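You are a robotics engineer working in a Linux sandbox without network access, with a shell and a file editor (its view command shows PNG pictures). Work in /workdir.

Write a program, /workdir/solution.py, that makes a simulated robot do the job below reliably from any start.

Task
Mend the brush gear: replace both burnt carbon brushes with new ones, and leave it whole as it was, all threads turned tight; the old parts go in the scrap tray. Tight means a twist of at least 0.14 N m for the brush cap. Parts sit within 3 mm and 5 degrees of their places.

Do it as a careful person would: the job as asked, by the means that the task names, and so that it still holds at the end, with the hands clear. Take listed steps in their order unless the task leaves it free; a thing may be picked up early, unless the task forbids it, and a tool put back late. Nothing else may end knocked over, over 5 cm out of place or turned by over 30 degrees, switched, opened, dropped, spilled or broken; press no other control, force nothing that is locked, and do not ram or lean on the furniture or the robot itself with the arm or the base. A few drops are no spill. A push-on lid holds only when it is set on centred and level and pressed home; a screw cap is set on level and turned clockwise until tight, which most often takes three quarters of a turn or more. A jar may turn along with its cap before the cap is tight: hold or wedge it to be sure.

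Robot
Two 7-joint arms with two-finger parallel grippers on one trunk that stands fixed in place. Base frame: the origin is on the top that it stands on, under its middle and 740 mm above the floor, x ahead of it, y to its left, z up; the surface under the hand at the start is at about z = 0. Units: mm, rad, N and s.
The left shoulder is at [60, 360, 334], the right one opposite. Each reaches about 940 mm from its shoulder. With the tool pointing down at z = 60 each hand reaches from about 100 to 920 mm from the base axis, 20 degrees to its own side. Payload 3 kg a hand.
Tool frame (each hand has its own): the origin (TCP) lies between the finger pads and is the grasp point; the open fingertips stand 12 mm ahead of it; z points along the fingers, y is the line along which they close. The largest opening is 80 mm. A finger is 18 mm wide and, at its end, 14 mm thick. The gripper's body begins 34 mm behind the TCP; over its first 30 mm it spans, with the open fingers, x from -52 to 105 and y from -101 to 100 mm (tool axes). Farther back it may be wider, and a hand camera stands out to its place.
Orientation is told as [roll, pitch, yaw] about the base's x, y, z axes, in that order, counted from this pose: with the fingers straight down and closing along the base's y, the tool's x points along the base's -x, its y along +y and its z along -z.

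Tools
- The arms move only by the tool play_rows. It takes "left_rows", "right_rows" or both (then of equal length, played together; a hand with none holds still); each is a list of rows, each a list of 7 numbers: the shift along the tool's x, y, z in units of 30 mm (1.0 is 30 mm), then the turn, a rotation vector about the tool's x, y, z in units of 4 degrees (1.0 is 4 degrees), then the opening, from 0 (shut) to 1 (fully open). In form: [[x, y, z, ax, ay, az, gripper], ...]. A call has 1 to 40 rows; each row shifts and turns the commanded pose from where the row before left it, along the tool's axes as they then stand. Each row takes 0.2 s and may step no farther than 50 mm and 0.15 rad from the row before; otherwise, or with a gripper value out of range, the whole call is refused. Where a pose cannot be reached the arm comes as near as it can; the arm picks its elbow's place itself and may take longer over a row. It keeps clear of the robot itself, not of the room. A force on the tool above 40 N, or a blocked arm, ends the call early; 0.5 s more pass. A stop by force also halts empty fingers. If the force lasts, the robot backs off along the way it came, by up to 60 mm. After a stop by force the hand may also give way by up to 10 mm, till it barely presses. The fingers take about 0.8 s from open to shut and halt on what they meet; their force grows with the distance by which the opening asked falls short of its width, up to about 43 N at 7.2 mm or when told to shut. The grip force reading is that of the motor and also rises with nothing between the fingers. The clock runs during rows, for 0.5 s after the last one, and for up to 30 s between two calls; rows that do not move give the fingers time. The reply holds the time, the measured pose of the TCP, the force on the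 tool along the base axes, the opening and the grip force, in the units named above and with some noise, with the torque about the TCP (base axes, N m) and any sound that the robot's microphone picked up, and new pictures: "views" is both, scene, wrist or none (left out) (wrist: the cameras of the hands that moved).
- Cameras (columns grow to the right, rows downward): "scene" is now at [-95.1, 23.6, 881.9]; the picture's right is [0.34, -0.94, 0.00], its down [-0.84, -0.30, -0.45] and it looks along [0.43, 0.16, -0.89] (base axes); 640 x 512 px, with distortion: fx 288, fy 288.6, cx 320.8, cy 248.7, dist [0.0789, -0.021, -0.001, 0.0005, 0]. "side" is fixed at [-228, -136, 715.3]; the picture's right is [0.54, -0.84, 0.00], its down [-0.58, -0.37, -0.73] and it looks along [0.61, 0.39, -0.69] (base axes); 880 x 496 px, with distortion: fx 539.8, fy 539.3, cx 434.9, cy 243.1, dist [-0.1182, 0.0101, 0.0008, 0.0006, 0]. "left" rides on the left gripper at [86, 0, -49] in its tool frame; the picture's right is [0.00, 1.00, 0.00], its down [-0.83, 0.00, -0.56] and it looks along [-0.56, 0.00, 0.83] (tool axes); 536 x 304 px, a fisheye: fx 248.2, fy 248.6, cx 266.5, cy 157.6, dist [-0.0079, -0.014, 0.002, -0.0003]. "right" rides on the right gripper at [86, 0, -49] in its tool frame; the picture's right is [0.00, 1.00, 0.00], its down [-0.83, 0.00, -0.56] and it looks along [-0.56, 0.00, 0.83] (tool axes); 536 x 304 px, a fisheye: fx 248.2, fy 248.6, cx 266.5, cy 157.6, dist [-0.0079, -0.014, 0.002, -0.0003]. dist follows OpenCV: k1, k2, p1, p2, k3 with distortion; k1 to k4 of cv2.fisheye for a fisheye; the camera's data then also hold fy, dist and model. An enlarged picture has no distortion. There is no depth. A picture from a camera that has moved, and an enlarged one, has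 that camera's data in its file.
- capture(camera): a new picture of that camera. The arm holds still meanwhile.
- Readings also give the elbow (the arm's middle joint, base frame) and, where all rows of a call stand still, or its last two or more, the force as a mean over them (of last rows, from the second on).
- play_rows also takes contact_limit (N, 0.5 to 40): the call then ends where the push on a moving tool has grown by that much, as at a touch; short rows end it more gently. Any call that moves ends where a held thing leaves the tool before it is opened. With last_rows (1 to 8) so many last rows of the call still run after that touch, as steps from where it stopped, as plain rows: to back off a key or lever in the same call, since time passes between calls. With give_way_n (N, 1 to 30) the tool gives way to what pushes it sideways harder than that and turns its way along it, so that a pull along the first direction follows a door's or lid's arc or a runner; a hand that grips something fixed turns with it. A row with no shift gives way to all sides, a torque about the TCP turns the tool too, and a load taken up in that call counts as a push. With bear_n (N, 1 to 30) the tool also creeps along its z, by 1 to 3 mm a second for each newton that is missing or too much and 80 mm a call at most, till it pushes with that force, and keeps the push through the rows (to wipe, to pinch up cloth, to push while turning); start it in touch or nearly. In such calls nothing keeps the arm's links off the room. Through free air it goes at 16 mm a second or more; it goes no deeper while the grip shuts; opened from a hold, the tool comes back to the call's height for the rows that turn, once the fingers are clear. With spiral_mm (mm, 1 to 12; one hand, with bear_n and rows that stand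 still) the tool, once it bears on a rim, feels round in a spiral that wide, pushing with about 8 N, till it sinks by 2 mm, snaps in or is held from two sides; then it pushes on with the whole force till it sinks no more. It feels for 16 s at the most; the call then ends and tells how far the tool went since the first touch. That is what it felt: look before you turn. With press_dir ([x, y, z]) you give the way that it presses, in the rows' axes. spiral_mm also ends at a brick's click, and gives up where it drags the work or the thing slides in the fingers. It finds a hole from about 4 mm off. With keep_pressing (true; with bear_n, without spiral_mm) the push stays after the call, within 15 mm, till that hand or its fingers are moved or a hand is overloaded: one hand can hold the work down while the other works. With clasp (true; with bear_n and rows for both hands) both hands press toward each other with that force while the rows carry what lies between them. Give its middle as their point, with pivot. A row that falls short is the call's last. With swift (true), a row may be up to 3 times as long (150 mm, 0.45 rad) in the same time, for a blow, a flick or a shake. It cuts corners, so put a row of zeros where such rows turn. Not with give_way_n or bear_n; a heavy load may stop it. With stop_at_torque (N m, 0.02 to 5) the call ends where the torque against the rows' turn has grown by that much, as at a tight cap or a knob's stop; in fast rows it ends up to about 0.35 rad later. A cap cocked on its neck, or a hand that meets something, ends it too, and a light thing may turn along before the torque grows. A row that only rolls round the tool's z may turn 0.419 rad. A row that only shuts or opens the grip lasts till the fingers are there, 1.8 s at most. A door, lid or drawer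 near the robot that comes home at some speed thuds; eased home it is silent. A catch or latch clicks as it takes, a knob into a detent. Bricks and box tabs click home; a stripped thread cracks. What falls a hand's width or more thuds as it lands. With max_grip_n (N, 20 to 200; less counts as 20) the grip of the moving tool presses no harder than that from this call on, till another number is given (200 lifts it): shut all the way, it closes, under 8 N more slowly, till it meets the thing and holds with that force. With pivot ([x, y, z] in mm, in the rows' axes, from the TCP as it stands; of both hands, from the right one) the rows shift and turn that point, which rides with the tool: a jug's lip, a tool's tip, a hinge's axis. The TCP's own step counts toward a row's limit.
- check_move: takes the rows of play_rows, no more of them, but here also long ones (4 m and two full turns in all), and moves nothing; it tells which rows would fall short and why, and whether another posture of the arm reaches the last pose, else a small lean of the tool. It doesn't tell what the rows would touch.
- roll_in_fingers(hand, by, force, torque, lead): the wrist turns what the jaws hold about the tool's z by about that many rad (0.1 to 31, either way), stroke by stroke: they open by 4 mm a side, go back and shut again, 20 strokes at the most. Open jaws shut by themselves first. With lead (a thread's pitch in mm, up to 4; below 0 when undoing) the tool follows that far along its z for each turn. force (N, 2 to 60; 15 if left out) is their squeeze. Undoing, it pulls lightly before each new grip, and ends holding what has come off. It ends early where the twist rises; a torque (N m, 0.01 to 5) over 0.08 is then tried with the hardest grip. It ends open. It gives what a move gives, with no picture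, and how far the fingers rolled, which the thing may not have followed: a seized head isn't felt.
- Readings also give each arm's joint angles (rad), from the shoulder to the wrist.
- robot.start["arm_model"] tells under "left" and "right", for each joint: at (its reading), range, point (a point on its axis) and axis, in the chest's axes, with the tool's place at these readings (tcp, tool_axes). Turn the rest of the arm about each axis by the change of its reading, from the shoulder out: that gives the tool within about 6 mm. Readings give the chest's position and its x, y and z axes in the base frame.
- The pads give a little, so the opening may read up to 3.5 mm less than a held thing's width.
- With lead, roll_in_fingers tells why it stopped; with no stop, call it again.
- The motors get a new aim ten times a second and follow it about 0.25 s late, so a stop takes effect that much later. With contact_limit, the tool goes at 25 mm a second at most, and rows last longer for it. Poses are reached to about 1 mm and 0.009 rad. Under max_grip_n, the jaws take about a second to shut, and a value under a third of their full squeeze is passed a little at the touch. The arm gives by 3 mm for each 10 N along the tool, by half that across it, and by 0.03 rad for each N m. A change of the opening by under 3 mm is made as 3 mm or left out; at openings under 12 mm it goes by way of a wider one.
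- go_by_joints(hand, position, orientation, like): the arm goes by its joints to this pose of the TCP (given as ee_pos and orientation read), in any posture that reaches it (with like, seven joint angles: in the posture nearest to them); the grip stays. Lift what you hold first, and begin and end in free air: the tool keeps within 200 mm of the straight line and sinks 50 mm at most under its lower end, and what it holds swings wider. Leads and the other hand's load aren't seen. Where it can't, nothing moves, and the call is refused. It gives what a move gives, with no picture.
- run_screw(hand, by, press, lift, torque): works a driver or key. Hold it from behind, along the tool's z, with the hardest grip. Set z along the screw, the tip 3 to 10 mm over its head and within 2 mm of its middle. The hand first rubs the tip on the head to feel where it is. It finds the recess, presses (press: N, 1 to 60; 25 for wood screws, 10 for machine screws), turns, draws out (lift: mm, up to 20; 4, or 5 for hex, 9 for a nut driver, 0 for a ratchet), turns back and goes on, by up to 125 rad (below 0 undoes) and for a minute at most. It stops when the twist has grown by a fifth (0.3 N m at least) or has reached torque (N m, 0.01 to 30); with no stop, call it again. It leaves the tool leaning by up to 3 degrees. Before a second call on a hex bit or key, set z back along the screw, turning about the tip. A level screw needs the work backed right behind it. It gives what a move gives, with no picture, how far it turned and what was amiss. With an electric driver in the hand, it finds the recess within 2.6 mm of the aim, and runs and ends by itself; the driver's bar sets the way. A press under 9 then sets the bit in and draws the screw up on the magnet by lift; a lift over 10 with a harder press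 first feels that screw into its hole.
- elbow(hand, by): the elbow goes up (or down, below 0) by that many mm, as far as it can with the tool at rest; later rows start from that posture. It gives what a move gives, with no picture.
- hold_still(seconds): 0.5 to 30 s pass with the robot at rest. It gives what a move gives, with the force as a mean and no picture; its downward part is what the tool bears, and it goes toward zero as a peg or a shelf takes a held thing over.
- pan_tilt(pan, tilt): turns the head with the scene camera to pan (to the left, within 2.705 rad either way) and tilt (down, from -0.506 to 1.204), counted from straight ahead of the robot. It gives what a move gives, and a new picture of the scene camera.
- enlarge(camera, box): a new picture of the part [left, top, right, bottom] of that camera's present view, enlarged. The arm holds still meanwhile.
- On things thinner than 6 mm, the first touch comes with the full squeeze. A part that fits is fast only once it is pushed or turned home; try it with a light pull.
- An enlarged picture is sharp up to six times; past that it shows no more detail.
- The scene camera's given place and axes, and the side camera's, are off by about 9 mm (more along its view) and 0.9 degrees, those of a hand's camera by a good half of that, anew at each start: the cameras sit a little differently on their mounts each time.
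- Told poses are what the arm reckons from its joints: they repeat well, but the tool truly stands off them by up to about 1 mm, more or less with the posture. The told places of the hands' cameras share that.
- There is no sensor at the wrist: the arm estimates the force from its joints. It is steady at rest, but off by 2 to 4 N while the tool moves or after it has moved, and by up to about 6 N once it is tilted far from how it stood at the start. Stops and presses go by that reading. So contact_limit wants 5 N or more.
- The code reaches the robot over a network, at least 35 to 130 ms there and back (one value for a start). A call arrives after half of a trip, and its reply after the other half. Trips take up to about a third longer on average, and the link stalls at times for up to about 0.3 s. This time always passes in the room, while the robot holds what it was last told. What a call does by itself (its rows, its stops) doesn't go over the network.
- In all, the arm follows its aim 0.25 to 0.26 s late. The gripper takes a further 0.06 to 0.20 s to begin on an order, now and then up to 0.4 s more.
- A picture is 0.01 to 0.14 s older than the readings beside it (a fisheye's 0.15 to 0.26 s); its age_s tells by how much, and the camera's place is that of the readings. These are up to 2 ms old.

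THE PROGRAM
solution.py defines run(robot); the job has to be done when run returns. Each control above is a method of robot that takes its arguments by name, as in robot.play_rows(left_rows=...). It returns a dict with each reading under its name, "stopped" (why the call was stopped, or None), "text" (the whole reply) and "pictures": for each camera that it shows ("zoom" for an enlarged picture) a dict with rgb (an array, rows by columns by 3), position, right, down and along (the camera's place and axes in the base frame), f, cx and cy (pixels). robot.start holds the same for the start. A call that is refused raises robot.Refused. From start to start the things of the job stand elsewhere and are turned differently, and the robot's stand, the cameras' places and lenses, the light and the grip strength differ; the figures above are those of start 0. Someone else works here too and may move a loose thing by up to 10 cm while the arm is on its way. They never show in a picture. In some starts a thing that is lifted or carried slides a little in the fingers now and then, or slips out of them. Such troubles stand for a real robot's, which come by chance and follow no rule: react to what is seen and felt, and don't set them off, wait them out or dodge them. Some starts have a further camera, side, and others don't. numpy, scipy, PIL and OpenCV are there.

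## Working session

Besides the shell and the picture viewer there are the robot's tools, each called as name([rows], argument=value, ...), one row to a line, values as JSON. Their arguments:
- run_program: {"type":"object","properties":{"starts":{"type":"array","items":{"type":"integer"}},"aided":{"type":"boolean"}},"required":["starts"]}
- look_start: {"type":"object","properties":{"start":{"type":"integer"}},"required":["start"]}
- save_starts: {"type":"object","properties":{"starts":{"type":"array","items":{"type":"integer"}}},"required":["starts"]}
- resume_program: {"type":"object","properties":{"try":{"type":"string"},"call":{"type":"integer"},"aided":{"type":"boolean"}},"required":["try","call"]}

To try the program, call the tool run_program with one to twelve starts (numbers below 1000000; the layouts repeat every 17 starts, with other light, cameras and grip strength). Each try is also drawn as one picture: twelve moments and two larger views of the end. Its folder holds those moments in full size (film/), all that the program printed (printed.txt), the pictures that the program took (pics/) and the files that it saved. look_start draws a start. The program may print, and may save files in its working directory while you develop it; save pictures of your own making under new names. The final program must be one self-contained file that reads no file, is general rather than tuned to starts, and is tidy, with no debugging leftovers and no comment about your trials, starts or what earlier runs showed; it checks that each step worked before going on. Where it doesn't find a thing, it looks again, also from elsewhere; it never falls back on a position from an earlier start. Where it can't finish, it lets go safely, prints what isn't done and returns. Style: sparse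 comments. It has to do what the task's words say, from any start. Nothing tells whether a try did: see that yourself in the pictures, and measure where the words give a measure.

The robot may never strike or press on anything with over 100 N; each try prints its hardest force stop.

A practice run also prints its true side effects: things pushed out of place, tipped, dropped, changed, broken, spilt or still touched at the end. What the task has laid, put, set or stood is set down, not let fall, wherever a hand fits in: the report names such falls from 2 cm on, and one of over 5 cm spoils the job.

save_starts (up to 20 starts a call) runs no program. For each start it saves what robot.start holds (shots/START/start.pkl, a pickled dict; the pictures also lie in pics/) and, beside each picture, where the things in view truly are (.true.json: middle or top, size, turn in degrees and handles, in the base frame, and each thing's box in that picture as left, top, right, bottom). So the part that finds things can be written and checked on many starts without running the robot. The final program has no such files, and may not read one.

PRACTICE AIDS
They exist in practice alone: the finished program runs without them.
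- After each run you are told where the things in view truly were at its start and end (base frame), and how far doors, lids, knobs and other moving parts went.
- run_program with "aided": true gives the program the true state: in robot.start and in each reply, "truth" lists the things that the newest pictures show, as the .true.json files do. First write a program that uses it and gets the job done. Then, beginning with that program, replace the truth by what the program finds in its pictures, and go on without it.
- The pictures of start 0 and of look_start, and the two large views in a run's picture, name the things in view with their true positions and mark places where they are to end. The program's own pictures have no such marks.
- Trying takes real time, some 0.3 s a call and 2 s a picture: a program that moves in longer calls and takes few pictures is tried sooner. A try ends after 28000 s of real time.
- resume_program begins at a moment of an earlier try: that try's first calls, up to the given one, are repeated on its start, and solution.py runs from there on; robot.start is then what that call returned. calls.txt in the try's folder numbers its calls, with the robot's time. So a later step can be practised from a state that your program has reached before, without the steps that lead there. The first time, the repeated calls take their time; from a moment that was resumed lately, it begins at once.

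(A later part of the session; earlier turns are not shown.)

```bash
cd /workdir; wc -l dev/{geo,fit,shapes,coarse,calib,sight,room,arm,dbg,hand,job,dbg_end}.py; cat dev/hand.py
```

```text
  133 dev/geo.py
  149 dev/fit.py
   47 dev/shapes.py
   34 dev/coarse.py
   26 dev/calib.py
  163 dev/sight.py
  141 dev/room.py
  202 dev/arm.py
  167 dev/dbg.py
  450 dev/hand.py
  302 dev/job.py
   11 dev/dbg_end.py
 1825 total


CLEAR, HOVER = 14.0, 48.0
APPROACH = [(40, -200, 340, 90), (0, 0, 340, 0)]
RING = [(0, 0, 230, yaw) for yaw in (-80, 5, 95, 185)]
BEYOND = [(230, 90, 290, 170), (130, 150, 290, 60)]
FURTHER = [(-20, 190, 290, -60), (-120, 60, 290, 100), (330, 150, 290, 20), (200, 260, 290, 0), (-150, -80, 340, 0)]


def upright(pose):
    return pose.R[2, 2] > 0.7


def lying(pose):
    return abs(pose.R[2, 2]) < 0.7


def squared(R, way):
    """The nearest orientation that has one of its axes along `way`."""
    axis = max([*R.T, *-R.T], key=lambda a: a @ way)
    return Rotation.align_vectors([way], [axis])[0].as_matrix() @ R


def aligned(pose, was):
    """Of two poses that look alike, half a turn apart, the one nearer to how the thing was."""
    return pose if pose.R[:, 0] @ was.R[:, 0] >= 0 else pose * flat(0, 0, 0, HALF)


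def spanned(thing, goal):
    """How wide a thing is between the jaws at a goal."""
    pts = tool(goal).local(thing.pose(thing.kind.skin))
    return 2 * abs(pts[(abs(pts[:, 0]) < 11) & (pts[:, 2] < 12.5), 1]).max(initial=0)


def grip_point(thing, along, pitch):
    """Where a thing is gripped: on its axis, but with the fingertips clear of what it rests on."""
    at, floor = thing.pose([0, 0, along]), thing.pose(thing.kind.corners)[:, 2].min()
    return np.r_[at[:2], max(at[2], floor + 1 + 12 * math.cos(pitch) + 9 * abs(math.sin(pitch)))]


def leeway(gap, goal):
    return min(gap(backed(goal, back)) for back in (0, 15, 30))


def apart(one, other):
    return np.linalg.norm((one - other) * [1, 1, 1, 40, 40])


class Handler:
    """Finds, takes, carries and sets down loose things with one hand."""

    def __init__(self, robot):
        self.robot, self.arm = robot, Arm(robot, "right")
        self.room = self.held = self.grip = self.askew = None
        self.barred = []

    @property
    def load(self):
        return None if self.held is None else self.grip(self.held.kind.skin)

    def route(self, goal, *then):
        """Goals that lead over everything to a goal, from which the arm can go on to `then`; or None."""
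        arm, here = self.arm, self.arm.here
        gap = self.room.gauge(max(arm.width, arm.opening), self.load, margin=6)
        hub = np.r_[self.room.gear([40, 20, 200]), (here[3] + goal[3]) / 2, 0]
        leave, enter = (shifted(end, way * min(1, 100 / (np.linalg.norm(way) + 1)))
                        for end in (here, goal) for way in [(hub - end)[:3] * [1, 1, 0]])
        misses = 0
        for via in ([], [leave, enter], [np.r_[here[:3], goal[3:]]], [np.r_[goal[:3], here[3:]]],
                    [leave], [enter], [leave, hub, enter]):
            stops, path = [here, *via, goal], []
            for leg in np.array(list(zip(stops, stops[1:]))):
                leg[:, 2] = leg[:, 2].max()
                line = np.linspace(*leg, 2 + int(np.abs((leg[1] - leg[0]) * [1, 1, 1, 110, 110]).max() / 9))
                path += [shifted(end, max(0, CLEAR - min(map(gap, line))) * UP) for end in leg[:1]]
                path += [np.r_[leg[1, :2], path[-1][2], leg[1, 3:]]]
            if max(stop[2] for stop in path) < 400:
                short = arm.shortfalls(*path, goal, *then)
                if not any(short):
                    return path + [goal]
                misses += short[-1]
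                if misses > 1:
                    break
        return None

    def follow(self, path, within=4.0):
        """Goes along a path; where the arm is blocked, it rises and returns False."""
        try:
            self.arm.reach(*path, within=within)
        except Blocked:
            self.arm.go(shifted(self.arm.here, 70 * UP), step=20)
            return False
        return True

    def travel(self, goal):
        """Lifts what is held clear, and goes to a goal."""
        arm = self.arm
        if self.held:
            rise = 12 - self.room.gauge(arm.width, self.load)(arm.here)
            if rise > 2:
                arm.go(shifted(arm.here, rise * UP), step=6)
        for _ in range(2):
            path = self.route(goal)
            if path and self.follow(path):
                return
        raise Blocked("there is no way to where the hand is needed")

    def visit(self, goal):
        """Goes to a place to look from, or higher up if something stands there; False if the arm cannot."""
        if self.room:
            path = self.route(shifted(goal, max(0, CLEAR - self.room.gauge(80, self.load, margin=12)(goal)) * UP))
        else:
            path = None if any(self.arm.shortfalls(goal)) else [goal]
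        return path is not None and self.follow(path, 60)

    def shots(self, frame, stations):
        """Wide views from those of some stations (x, y, z, yaw in a frame) that the arm can reach."""
        return [self.look() for *at, yaw in stations if self.visit(self.arm.goal(frame(at), frame.yaw + rad(yaw)))]

    def look(self, at=None, size=0.0):
        view = self.arm.look(at, size)
        if self.held:
            view.cover(self.arm.at(self.load))
        return view

    def glance(self, kind, pose, span, but=None):
        """Looks from where the hand is for a thing near a pose; returns where it is, or None."""
        box = pose(kind.corners)
        views = self.room.prepare([self.look(box.mean(0), 1.3 * kind.size + span + 15)], but)
        found, score = match(views, kind, pose.p * [1, 1, 0], box[:, 2].min(), span)
        trace_glance(self, kind, pose, found, score)
        if score > (SURE if kind is TRAY else 0.36):
            return aligned(found, pose)
        return pose if but and score > 0.15 and np.linalg.norm(found.p - pose.p) < 8 else None

    def look_closely(self, kind, pose):
        """Goes to see whether a thing really rests about there."""
        arm, box = self.arm, pose(kind.corners)
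        for turn in (0, 80, -80):
            yaw = arm.heading(pose.p) + rad(turn)
            for back in (40, 110):
                at = np.r_[box.mean(0)[:2], box[:, 2].max()] + rot_z(yaw) @ [-back, 0, 70 + kind.size + back / 2]
                if self.visit(arm.goal(at, yaw, -rad(back - 40) / 4)):
                    found = self.glance(kind, pose, 12)
                    if found:
                        return found
                    break
        return None

    def pick_out(self, views, kind, middle, radius, count, under=120):
        """Poses of up to `count` things, where the heights are `under` so much; doubtful ones are looked at closely."""
        poses = []
        for pose, score in search(self.room.prepare(views), kind, self.room, middle, radius, count, under):
            if len(poses) < count:
                pose = pose if score > SURE else self.look_closely(kind, pose)
                if pose is not None and all(np.linalg.norm(pose.p - other.p) > 11 for other in poses):
                    poses.append(pose)
        return poses

    def on_seat(self, views, thing):
        """The pose at which some views show a thing on or just above its seat, or None."""
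        shifts = np.outer(np.arange(0, 13, 2), UP)
        score = rate(self.room.prepare(views, thing), thing.kind, thing.seat, shifts)
        trace_note("on seat", score.max(), score.argmax())
        return thing.seat.moved(shifts[score.argmax()]) if score.max() > 0.36 else None

    def find(self, thing):
        """Looks for a thing that has got away, first round where it was and then everywhere."""
        arm, gear = self.arm, self.room.gear
        was, thing.pose = thing.pose or arm.at * self.grip, None
        if self.held is thing:
            self.held = None
        if self.held is None:
            arm.open(80)
        trace_pose("lost", self, thing.kind, was)
        around = [(-50, 0, 250, 0), (-30, -40, 250, 100), (-30, 40, 250, -80)]
        rounds = [(flat(*was.p[:2], 0, arm.heading(was.p)), around, was.p, 200),
                  (gear, RING[::3] + BEYOND + APPROACH[::-1], gear([60, 60, 0]), 420), (gear, FURTHER, gear([60, 60, 0]), 480)]
        views = []
        for frame, stations, middle, radius in rounds:
            views += self.shots(frame, stations)
            seated = thing.seat and views and self.on_seat(views, thing)
            for pose in [seated] if seated else self.pick_out(views, thing.kind, middle, radius, 1, LOW + 10):
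                thing.pose = aligned(pose, was)
                trace_pose("found", self, thing.kind, thing.pose)
                return
        raise Trouble(f"a {thing.kind.name} cannot be found")

    def level_grips(self, thing, dearest=math.inf):
        """Grips from above, as (cost, goal); those that take a thing askew or by its ends only serve to move it."""
        arm, kind, pose = self.arm, thing.kind, thing.pose
        if kind is CAP and not lying(pose):
            ways = [(0, arm.mid_yaw(pose.p) + rad(turn), 0) for turn in range(-120, 121, 30)]
        else:
            most = 0 if kind in (GUARD, CAP) else 45 if upright(pose) else 30
            # A cap is hollow: by its ends it is taken high up, at the rim.
            ways = [(cost + 4 * bool(skew) + abs(skew) / 30, math.atan2(side[1], side[0]) + rad(turn + skew), lift)
                    for side, cost, lift in zip(pose.R.T, (0.5, 0, 4) if kind is GUARD else (0, 0.5, 4), (0, 0, 13 * (kind is CAP)))
                    if abs(side[2]) < 0.72 for turn in (90, -90) for skew in range(-most, most + 1, 15)]
        return [(total, arm.goal(grip_point(thing, along, pitch) + lift * UP, yaw, pitch))
                for cost, yaw, lift in ways for along in (kind.holds if lying(pose) else [kind.hold])
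                for pitch in np.radians([0, 12, -12, 25, -25, 35, -35])
                if (total := cost + lying(pose) * abs(along) / 12 + 7 * abs(pitch)) < dearest]

    def square_grips(self, thing):
        return self.level_grips(thing, 1)

    def slanted_grips(self, thing):
        """The grips that let the wrist turn a thing a quarter toward upright; it must not lean toward the shoulder."""
        pose, slant = thing.pose, rad(35 if thing.kind is CAP else 48)
        yaws = [math.atan2(pose.R[1, 2], pose.R[0, 2])] if lying(pose) else np.radians(np.arange(0, 360, 30))
        return [(0, self.arm.goal(grip_point(thing, thing.kind.hold, slant), yaw, slant))
                for yaw in yaws if math.cos(yaw - self.arm.heading(pose.p)) > -0.5]

    def plan_grip(self, thing, grips):
        """The handiest of some grips that has room and is in reach, with the way there and the opening."""
        arm, ranked = self.arm, []
        gauge = functools.cache(lambda opening: self.room.gauge(opening, but=thing))
        for cost, goal in grips(thing):
            failures = sum(apart(goal, other) < 8 for other in self.barred)
            for play in (24, 12) if arm.roll_margin(goal) > -0.1 and failures < 2 else ():
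                opening = 2 * round(spanned(thing, goal) / 2) + play
                gap = leeway(gauge(opening), goal) if opening <= 80 else 0
                if gap > 0.5:
                    cost += (play < 20) + max(0, 8 - gap) / 16 + arm.strain(goal) / 40 + 8 * failures
                    ranked.append((cost + 0.1 * abs(goal[3] - arm.here[3]), goal, opening))
                    break
        trace_note("grips", len(ranked))
        for _, goal, opening in sorted(ranked, key=lambda r: r[0])[:40]:
            path = self.route(backed(goal, HOVER), goal)
            if path:
                return path, goal, opening
        return None

    def take(self, thing, grips):
        """Grips a thing after a last look at it; False if none of the grips will do."""
        arm = self.arm
        for _ in range(4):
            plan = self.plan_grip(thing, grips)
            if plan is None:
                return False
            path, planned, arm.opening = plan
            if not self.follow(path):
                self.barred.append(planned)
                continue
            was, pose = thing.pose, self.glance(thing.kind, thing.pose, 12, thing)
            if pose is None:
                break
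            thing.pose = pose
            if abs(pose.R[2, 2] - was.R[2, 2]) > 0.5:
                raise Turned(f"a {thing.kind.name} has tipped over")
            near = [goal for _, goal in grips(thing) if apart(goal, planned) < 6]
            if near:
                self.seize(thing, min(near, key=lambda goal: apart(goal, planned)))
                return True
        raise Lost(f"a {thing.kind.name} is not in its place")

    def seize(self, thing, goal):
        arm, kind, width = self.arm, thing.kind, spanned(thing, goal)
        try:
            arm.go(backed(goal, 30))
            arm.go(goal, step=5, contact_limit=12)
            if np.linalg.norm(arm.at.p - goal[:3]) > 3:
                self.barred.append(goal)
                raise Lost(f"the fingers cannot get round a {kind.name}")
            arm.shut(min(width, *kind.widths), width)
        except Lost:
            self.let_go(width)
            raise
        grip = arm.at.inv() * thing.pose
        # The jaws centre and square what they shut on, unless it jams on its corners.
        self.askew = kind is not CAP and not -3.5 < arm.width - kind.widths[abs(grip.R[1, :2]).argmax()] < 1
        R = grip.R if self.askew else squared(grip.R, vec(0, 1, 0))
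        self.held, self.grip, thing.pose = thing, Pose(grip.p * [1, 0, 1], R), None

    def let_go(self, width, back=40):
        self.arm.open(width + 18)
        self.held = None
        self.arm.go(backed(self.arm.here, back), step=20)

    def goal_for(self, pose):
        return self.arm.goal_of(pose * self.grip.inv())

    def hover(self, pose, height):
        """Brings the held thing over a pose and looks at it; returns the view, or None if it has slid in the fingers."""
        arm, kind = self.arm, self.held.kind
        self.travel(shifted(self.goal_for(pose), height * UP))
        view = arm.look(arm.at(self.load).mean(0), 1.3 * kind.size + 22)
        paint(view, self.room.tint)
        own = copy.copy(view)
        own.told, own.levels = arm.at.inv() * view.told, {1: own}
        grip = in_hand(own, kind, self.grip)
        trace_grip(self, grip or self.grip, grip is None)
        if grip is None:
            return None
        self.grip = grip
        view.cover(arm.at(self.load))
        return view

    def set_down(self, pose):
        """Lowers the held thing till it bears at a pose and lets go; False if something is in the way."""
        arm, thing, goal = self.arm, self.held, self.goal_for(pose)
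        self.travel(shifted(goal, 28 * UP))
        if not arm.go(shifted(goal, 12 * UP), step=4, contact_limit=8):
            arm.go(shifted(goal, -12 * UP), step=1.5, contact_limit=6)
        if arm.at.p[2] > goal[2] + 18:
            self.room.bound[np.linalg.norm((self.room.cells - pose.p)[..., :2], axis=-1) < thing.kind.size] = LOW
            return False
        thing.pose = pose
        if thing.kind is CAP:
            self.shed_cap()
        else:
            self.let_go(arm.width)
        return True

    def shed_cap(self):
        """Lets go of a cap and feels whether it has stayed; one that clings to a pad is rubbed off on the table."""
        arm, down, clear, self.held = self.arm, self.arm.here, 20 - self.load[:, 2].min(), None
        for _ in range(12):
            arm.open(56)
            arm.go(backed(down, clear), step=14)
            arm.open(0)
            if arm.width < 5:
                return
            trace_note("CLINGS")
            arm.go(backed(down, -7), step=4)
            arm.play([[0, 0, 0, 0, 0, -1.5, 0], [0, 0, 0, 0, 0, 0, 0.7]])
        raise Trouble("a cap clings to a finger")

    def table_places(self):
        """Open places on the table, as (cost, place): best are roomy ones near the gear, with no new brush on the way."""
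        size, start = min(self.held.kind.size, 25), self.arm.at.p * [1, 1, 0]
        pts, room = self.room.open_places()
        cost = np.linalg.norm(pts - self.room.gear([0, 80, 0]), axis=1) - 3 * np.minimum(room, size + 30)
        good = (room > size + 12) & (pts[:, 0] > 80) & (cost < 350)
        ways = np.linspace(start, pts, 30)
        for brush in self.room.things:
            if brush.kind is NEW and brush.pose and not brush.seated:
                cost += 160 * (np.linalg.norm((ways - brush.pose.p)[..., :2], axis=-1).min(0) < self.held.kind.size + 10)
        return list(zip(cost[good], pts[good]))

    def spots(self, places, rest, next_grips):
        """Resting poses for the held thing, the handiest first, with room to let go and for one of the next grips."""
        arm, kind, here = self.arm, self.held.kind, self.arm.here
        gap, room_for = self.room.gauge(arm.width + 24, margin=3), self.room.gauge(0, self.load, margin=9)
        next_gap = self.room.gauge(max(kind.widths) + 24, margin=6)
        yaws = here[3] + np.radians(np.arange(0, 360, 30)) - self.goal_for(kind.resting(0, 0, 0, 0, rest))[3]
        options = [(cost + 10 * arm.strain(goal) + 8 * abs(goal[3] - here[3]), pose, goal) for cost, at in places
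                   for pose in (kind.resting(*at, yaw, rest) for yaw in yaws) for goal in [self.goal_for(pose)]]
        for _, pose, goal in sorted(options, key=lambda option: option[0]):
            if arm.roll_margin(goal) > 0.1 and gap(goal) > -1.5 and room_for(goal) > -3:
                if next_grips is None or any(arm.strain(grip) < 20 and leeway(next_gap, grip) > 0.5
                                             for _, grip in next_grips(Thing(kind, pose))):
                    yield pose, goal

    def park(self, next_grips, rest=ON_END, places=None):
        """Sets the held thing down at the best of some places; returns whether the next grips have room there."""
        tried = []
        for wish in [next_grips] * 3 + [None] * 2:
            fresh = (spot for spot in self.spots(places or self.table_places(), rest, wish)
                     if all(apart(spot[1], other) > 20 for other in tried))
            for pose, goal in itertools.islice(fresh, 12):
                tried.append(goal)
                if self.route(shifted(goal, 28 * UP), goal, backed(goal, HOVER)):
                    if self.set_down(pose):
                        return wish is not None
                    break
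        raise Trouble(f"there is no room to set a {self.held.kind.name} down")

    def as_held(self):
        """The way of resting that is nearest to how the held thing hangs."""
        return squared((self.arm.at * self.grip).R, UP)

    def make_room(self, thing, middle, reach):
        """For a thing's sake, moves one other part out of some reach of a place; False if there is none to move."""
        def distance(at, part):
            return math.dist(at[:2], middle[:2]) - part.kind.size

        def move(part):
            if not (upright(part.pose) and self.take(part, self.level_grips)):
                return False
            places = [(cost + 8 * max(0, reach + 15 - distance(at, part)), at) for cost, at in self.table_places()]
            self.park(self.square_grips, ON_END, places)
            return True

        near = [part for part in self.room.things if part is not thing and part.kind in (GUARD, CAP, NEW)
                and part.pose and not part.seated and distance(part.pose.p, part) < reach]
        near.sort(key=lambda part: distance(part.pose.p, part))
        return any(self.insist(part, functools.partial(move, part)) for part in near)

    def pick_up(self, thing):
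        """Takes a thing from above, if need be after making room round it."""
        for _ in range(3):
            if self.take(thing, self.level_grips):
                return True
            if not self.make_room(thing, thing.pose.p, 100):
                break
        return False

    def turn_up(self, thing):
        """Turns a thing a quarter toward upright or, where the hand has no room for that, lays it where it has."""
        if self.take(thing, self.slanted_grips):
            # A cap is too low for the hand to lean the whole way; it settles by itself.
            short = rad(22) * (thing.kind is CAP)
            held, way = (self.arm.at * self.grip).R, self.arm.at.R[:, 1]
            rest = rotvec(short * way) @ squared(rotvec(-HALF / 2 * way) @ held, UP)
            self.park(self.square_grips if rest[2, 2] > 0.7 else self.slanted_grips, rest)
        elif self.pick_up(thing):
            if not self.park(self.slanted_grips, self.as_held()):
                self.make_room(thing, self.room.gear([90, 190, 0]), 220)
        else:
            return False
        return True

    def fetch(self, thing, lean=0.0):
        """Takes a thing upright in a hand that leans by `lean` at most, setting it down in between if need be."""
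        for _ in range(10):
            if not (self.pick_up(thing) if upright(thing.pose) else self.turn_up(thing)):
                raise Trouble(f"the hand cannot get at a {thing.kind.name}")
            if self.held:
                if not self.askew and abs(self.arm.here[4]) < lean + 0.05:
                    return
                self.park(self.square_grips)
        raise Trouble(f"a {thing.kind.name} cannot be taken squarely")

    def insist(self, thing, action):
        """Does something with a thing; whenever the thing gets away, finds it and begins again."""
        for _ in range(8):
            try:
                return action()
            except Turned:
                trace_note("TURNED")
                continue
            except Lost as why:
                trace_note("LOST", why)
                self.find(thing)
        raise Trouble(f"a {thing.kind.name} keeps getting away")

    def give_up(self):
        """Sets down what is held, if need be right where it is, and takes the hand away."""
        arm = self.arm
        with contextlib.suppress(Trouble, self.robot.Refused):
            if arm.holding:
                self.park(None, self.as_held())
        with contextlib.suppress(Trouble, self.robot.Refused):
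            if arm.holding:
                arm.go(np.r_[arm.at.p[:2], 12, arm.here[3:]], step=4, contact_limit=6)
        with contextlib.suppress(Trouble, self.robot.Refused):
            arm.open(max(arm.opening, arm.width + 18))
            arm.go(shifted(arm.here, max(0, 260 - arm.at.p[2]) * UP), step=20)
```

```bash
cd /workdir; cat dev/job.py
```

```text
STROKE, TIGHT, GENTLE_GRIP = rad(270), 0.3, 28


class Job(Handler):
    def __init__(self, robot):
        super().__init__(robot)
        self.guard = self.tray = None
        self.caps, self.burnt, self.new = [], [], []

    def steps(self):
        yield "finding the parts", self.survey
        yield "standing the new brushes up", self.stand_up
        yield "taking off the guard", lambda: self.take_off(self.guard)
        for verb, step in (("unscrewing cap", lambda k: self.take_off(self.caps[k])), ("scrapping burnt brush", self.scrap),
                           ("fitting new brush", self.fit_brush), ("screwing on cap", self.screw_on)):
            for k in (0, 1):
                yield f"{verb} {k + 1}", functools.partial(step, k)
        yield "putting the guard back", self.put_on_guard
        yield "taking the hand away", lambda: self.travel(self.arm.goal(self.room.gear([0, 0, 260]), self.arm.here[3]))

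    def park_left_arm(self):
        left = Arm(self.robot, "left")
        left.reach(*[np.r_[left.shoulder + 480 * vec(math.cos(a), math.sin(a)), 480, a, 0] for a in np.radians([30, 70, 110])],
                   within=40)
        a = rad(152)
        with contextlib.suppress(self.robot.Refused):
            self.robot.go_by_joints(hand="left", position=[*(left.shoulder + 520 * vec(math.cos(a), math.sin(a))), 480],
                                    orientation=[0, 0, a], like=[-a, 0.1, 0, 1.5, 0, 1.4, 0])

    def spot(self):
        """Rough pose of the gear, from the head's camera."""
        for pan in (None, 0.0, 0.7, -0.5):
            if pan is not None:
                self.robot.pan_tilt(pan=pan, tilt=1.1)
            gear = spot_gear(View(self.robot.enlarge(camera="scene", box=[120, 60, 520, 420])["pictures"]["zoom"]))
            if gear is not None:
                return gear
        raise Trouble("the brush gear cannot be seen")

    def survey(self):
        arm = self.arm
        self.park_left_arm()
        arm.reach(shifted(arm.here, UP * max(0, 340 - arm.at.p[2])))
        rough = self.spot()
        views = self.shots(rough, APPROACH)
        ring = self.shots(rough, RING)
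        views += self.shots(rough, BEYOND)
        gear = calibrate(ring, views, arm.mount, rough)
        if gear is None:
            raise Trouble("the brush gear cannot be made out")
        views += ring
        room = self.room = Room(gear, np.median(np.vstack([v.soft[:380][v.clear[:380] > 0] for v in ring]), 0), arm.shoulder)
        self.guard = room.add(GUARD, *[gear.moved(GUARD_SEAT * UP)] * 2)
        self.caps, self.burnt = ([room.add(kind, seat, seat) for seat in (holder.moved(z * UP) for holder in room.holders)]
                                 for kind, z in ((CAP, CAP_SEAT), (BURNT, BRUSH_SEAT)))
        trace_pose("gear", self, GUARD, gear)
        for view in views:
            room.carve(view)
        for stations in ([], FURTHER):
            more = self.shots(gear, stations)
            views += more
            for view in more:
                room.carve(view)
            if self.tray is None:
                for pose in self.pick_out(views, TRAY, gear([120, 60, 0]), 400, 1):
                    self.tray = room.add(TRAY, pose)
                    room.bound[over(TRAY.shape[0], pose, room.cells, 7)] = 0
                    room.trim_leaflet()
            self.new += [room.add(NEW, pose) for pose in self.pick_out(views, NEW, gear([80, 80, 0]), 420, 2 - len(self.new))]
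            if self.tray and len(self.new) == 2:
                break
        else:
            raise Trouble("the scrap tray and two new brushes cannot all be found")
        for view in views:
            room.carve(view)
        # A brush behind the gear is fitted first, while the hand has most room there.
        self.new.sort(key=lambda brush: gear.local(brush.pose.p)[1])
        for thing in [self.tray] + self.new:
            trace_pose("seen", self, thing.kind, thing.pose)

    def stand_up(self):
        """Stands up the new brushes that lie, while the table and the tray are still empty."""
        def stand(brush):
            for _ in range(3):
                if upright(brush.pose) or not self.turn_up(brush):
                    return

        for brush in self.new:
            self.insist(brush, functools.partial(stand, brush))

    def seat_seen(self, thing, freedom):
        """The pose of a thing on its seat as a look shows it, or None."""
        box = thing.pose(thing.kind.corners)
        views = self.room.prepare([self.look(box.mean(0), thing.kind.size + 20)], thing)
        pose, share = max((fit(views, thing.kind.shape, thing.pose.moved(z * UP), freedom, 3) for z in (0, 4, 8)),
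                          key=lambda found: found[1])
        trace_sits(self, thing, pose, share, rate(views, thing.kind, pose)[0])
        return pose if share > 0.4 else None

    def sits(self, thing, felt):
        """Whether a thing is down on its seat: as a look shows it, or failing that as it was felt."""
        pose = self.seat_seen(thing, SEATED)
        return felt if pose is None else pose.p[2] < thing.seat.p[2] + 2.5

    def pull(self, thing):
        """Grips a thing on its seat and, if it is a cap, unscrews it."""
        arm, kind = self.arm, thing.kind
        yaw = arm.mid_yaw(thing.pose.p) - STROKE / 2 if kind is CAP else self.room.gear.yaw + HALF / 2 * (kind is not GUARD)
        arm.opening = kind.widths[kind is GUARD] + 20
        self.travel(backed(arm.goal(thing.pose([0, 0, kind.hold]), yaw), HOVER))
        seen = self.seat_seen(thing, vec(2, 2, 0.3, 0, 0, 0))
        if seen is not None and np.linalg.norm(seen.p - thing.pose.p) < 4:
            thing.pose = thing.pose.moved((seen.p - thing.pose.p) * [1, 1, 0])
            thing.seat = thing.seat.moved((seen.p - thing.seat.p) * [1, 1, 0])
        self.seize(thing, arm.goal(thing.pose([0, 0, kind.hold]), yaw))
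        if kind is CAP:
            self.unscrew()

    def unscrew(self):
        arm = self.arm
        for stroke in range(12):
            arm.roll(-STROKE, CAP_LEAD)
            if stroke >= 3:
                at = arm.here
                if not arm.go(shifted(at, 7 * UP), step=1.2, contact_limit=12) and arm.at.p[2] > at[2] + 5:
                    return
                arm.go(at)
            arm.open(46)
            arm.roll(STROKE)
            arm.shut(*CAP.widths)
        self.let_go(arm.width)
        raise Trouble("a cap does not come off")

    def take_off(self, thing):
        def attempt():
            if thing.seated:
                self.pull(thing)
            elif self.room.on_plate(thing.pose(thing.kind.corners), 5).any():
                self.fetch(thing, rad(35))
            if self.held:
                self.park(self.square_grips)

        self.insist(thing, attempt)

    def in_tray(self, thing):
        return over(TRAY.shape[0], self.tray.pose, thing.pose(thing.kind.corners), 4).all()

    def scrap(self, k):
        brush, was_set_down = self.burnt[k], []

        def attempt():
            if brush.seated:
                self.pull(brush)
            elif was_set_down and self.in_tray(brush) or not self.pick_up(brush):
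                if self.in_tray(brush):
                    return
                raise Trouble("the hand cannot get at a burnt brush")
            self.check_tray()
            best = vec((-26, 26)[k], 0, TRAY_FLOOR)
            places = grid(-39, 40, -13, 14, 13, TRAY_FLOOR).reshape(-1, 3)
            self.park(None, self.as_held(), [(3 * math.dist(at, best), self.tray.pose(at)) for at in places])
            was_set_down.append(True)
            brush.pose = self.glance(BURNT, brush.pose, 9, brush) or self.miss(brush)

        self.insist(brush, attempt)
        brush.seat = None

    def miss(self, thing):
        raise Lost(f"a {thing.kind.name} is not where it was set down")

    def check_tray(self):
        """Looks at the tray from above; if it has been moved, finds it and what is in it again."""
        tray, was = self.tray, self.tray.pose
        inside = [brush for brush in self.burnt if brush.pose and self.in_tray(brush)]
        self.travel(self.arm.goal(was([0, 0, 150]), self.arm.here[3]))
        seen = self.glance(TRAY, was, 16, tray)
        if seen is None:
            self.find(tray)
        else:
            tray.pose = seen
        for brush in inside:
            brush.pose = tray.pose * was.inv() * brush.pose

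    def mount(self, thing, attempt, lean=0.0):
        """Fetches a thing and tries to seat it; after a miss it is set down and taken anew."""
        def persist():
            for _ in range(5):
                if thing.seated:
                    self.pull(thing)
                    self.park(self.square_grips)
                self.fetch(thing, lean)
                if attempt():
                    return
                trace_note("MISS", thing.kind.name)
                if self.held:
                    self.park(self.square_grips)
            raise Trouble(f"a {thing.kind.name} does not go home")

        self.insist(thing, persist)

    def fit_brush(self, k):
        arm, brush, holder = self.arm, self.new[k], self.room.holders[k]
        brush.seat = holder.moved(BRUSH_SEAT * UP)

        def push_in():
            seat = max((brush.seat * flat(0, 0, 0, turn) for turn in (0, HALF)),
                       key=lambda pose: arm.roll_margin(self.goal_for(pose)))
            view = self.hover(seat, 54)
            if view is None:
                return False
            slot, share = fit([view], HOLDER, holder, vec(2, 2, 0, 0, 0, 0), 2)
            trace_holder(self, k, slot, share)
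            goal = self.goal_for(seat.moved((slot.p - holder.p) * (share > 0.5)))
            arm.go(shifted(goal, 43 * UP), step=10)
            arm.go(shifted(goal, 34 * UP), step=5, contact_limit=8)
            arm.go(shifted(goal, -2 * UP), step=2, contact_limit=6)
            if arm.at.p[2] > goal[2] + 3:
                arm.play(arm.still(2), bear_n=10, spiral_mm=3, press_dir=(-UP @ arm.axes).tolist())
            if arm.at.p[2] > goal[2] + 6:
                return False
            felt, brush.pose = arm.at.p[2] < goal[2] + 3, brush.seat
            self.let_go(arm.width)
            return self.sits(brush, felt)

        self.mount(brush, push_in, rad(25))

    def screw_on(self, k):
        arm, cap = self.arm, self.caps[k]
        seat = cap.seat
        start = arm.mid_yaw(seat.p) + STROKE / 2

        def set_on():
            turned = Pose(seat.p, rot_z(start - self.goal_for(seat)[3]) @ seat.R)
            if self.hover(turned, 42) is None:
                return False
            goal = self.goal_for(turned)
            if not arm.go(shifted(goal, 28 * UP), step=5, contact_limit=8):
                arm.go(shifted(goal, 4 * UP), step=2, contact_limit=5)
            if arm.at.p[2] > goal[2] + 13:
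                return False
            cap.pose = seat
            turns = self.tighten(seat, start)
            self.let_go(CAP.widths[0] - 9)
            return turns is not None and self.sits(cap, turns > 2.3)

        self.mount(cap, set_on)

    def tighten(self, seat, start):
        """Turns a cap till the twist stops it twice running; returns how many turns it took, or None."""
        arm, stops, turned = self.arm, 0, 0.0
        for stroke in range(10):
            arm.shut(*CAP.widths, GENTLE_GRIP)
            stopped = arm.roll(STROKE, 0, 0.41 if stroke < 3 and not stops else 0.2, bear_n=5, stop_at_torque=TIGHT)
            turn = start - arm.here[3]
            turned += turn / FULL
            stops = 0 if not stopped else stops + 1 if turn < rad(35) else 1
            arm.open(46)
            if stops > 1:
                trace_note("turned", turned)
                return turned
            arm.roll(-turn)
            arm.go(np.r_[seat([0, 0, CAP.hold + max(0, 7 - 1.5 * stroke)]), start, 0])
        return None

    def put_on_guard(self):
        arm, guard = self.arm, self.guard

        def press_on():
            if self.hover(guard.seat, 54) is None:
                return False
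            goal = self.goal_for(guard.seat)
            arm.go(shifted(goal, 44 * UP), step=10)
            if arm.go(shifted(goal, 10 * UP), step=5, contact_limit=8):
                return False
            arm.go(shifted(goal, -6 * UP), step=1.5, contact_limit=8)
            for force in (18, 26, 30, 30):
                if "snap" not in arm.reply["text"]:
                    arm.play(arm.still(8), bear_n=force)
            if "snap" not in arm.reply["text"]:
                return False
            guard.pose = guard.seat
            self.let_go(arm.width, 70)
            return self.sits(guard, True)

        self.mount(guard, press_on)


def run(robot):
    job = Job(robot)
    steps = list(job.steps())
    for done, (name, step) in enumerate(steps):
        trace_step(job, name)
        try:
            step()
        except (Trouble, robot.Refused) as why:
            trace_error()
            job.give_up()
            print(f"Stopped: {why}. Not done: {', '.join(name for name, _ in steps[done:])}.")
            return
    trace_step(job, "end")
```

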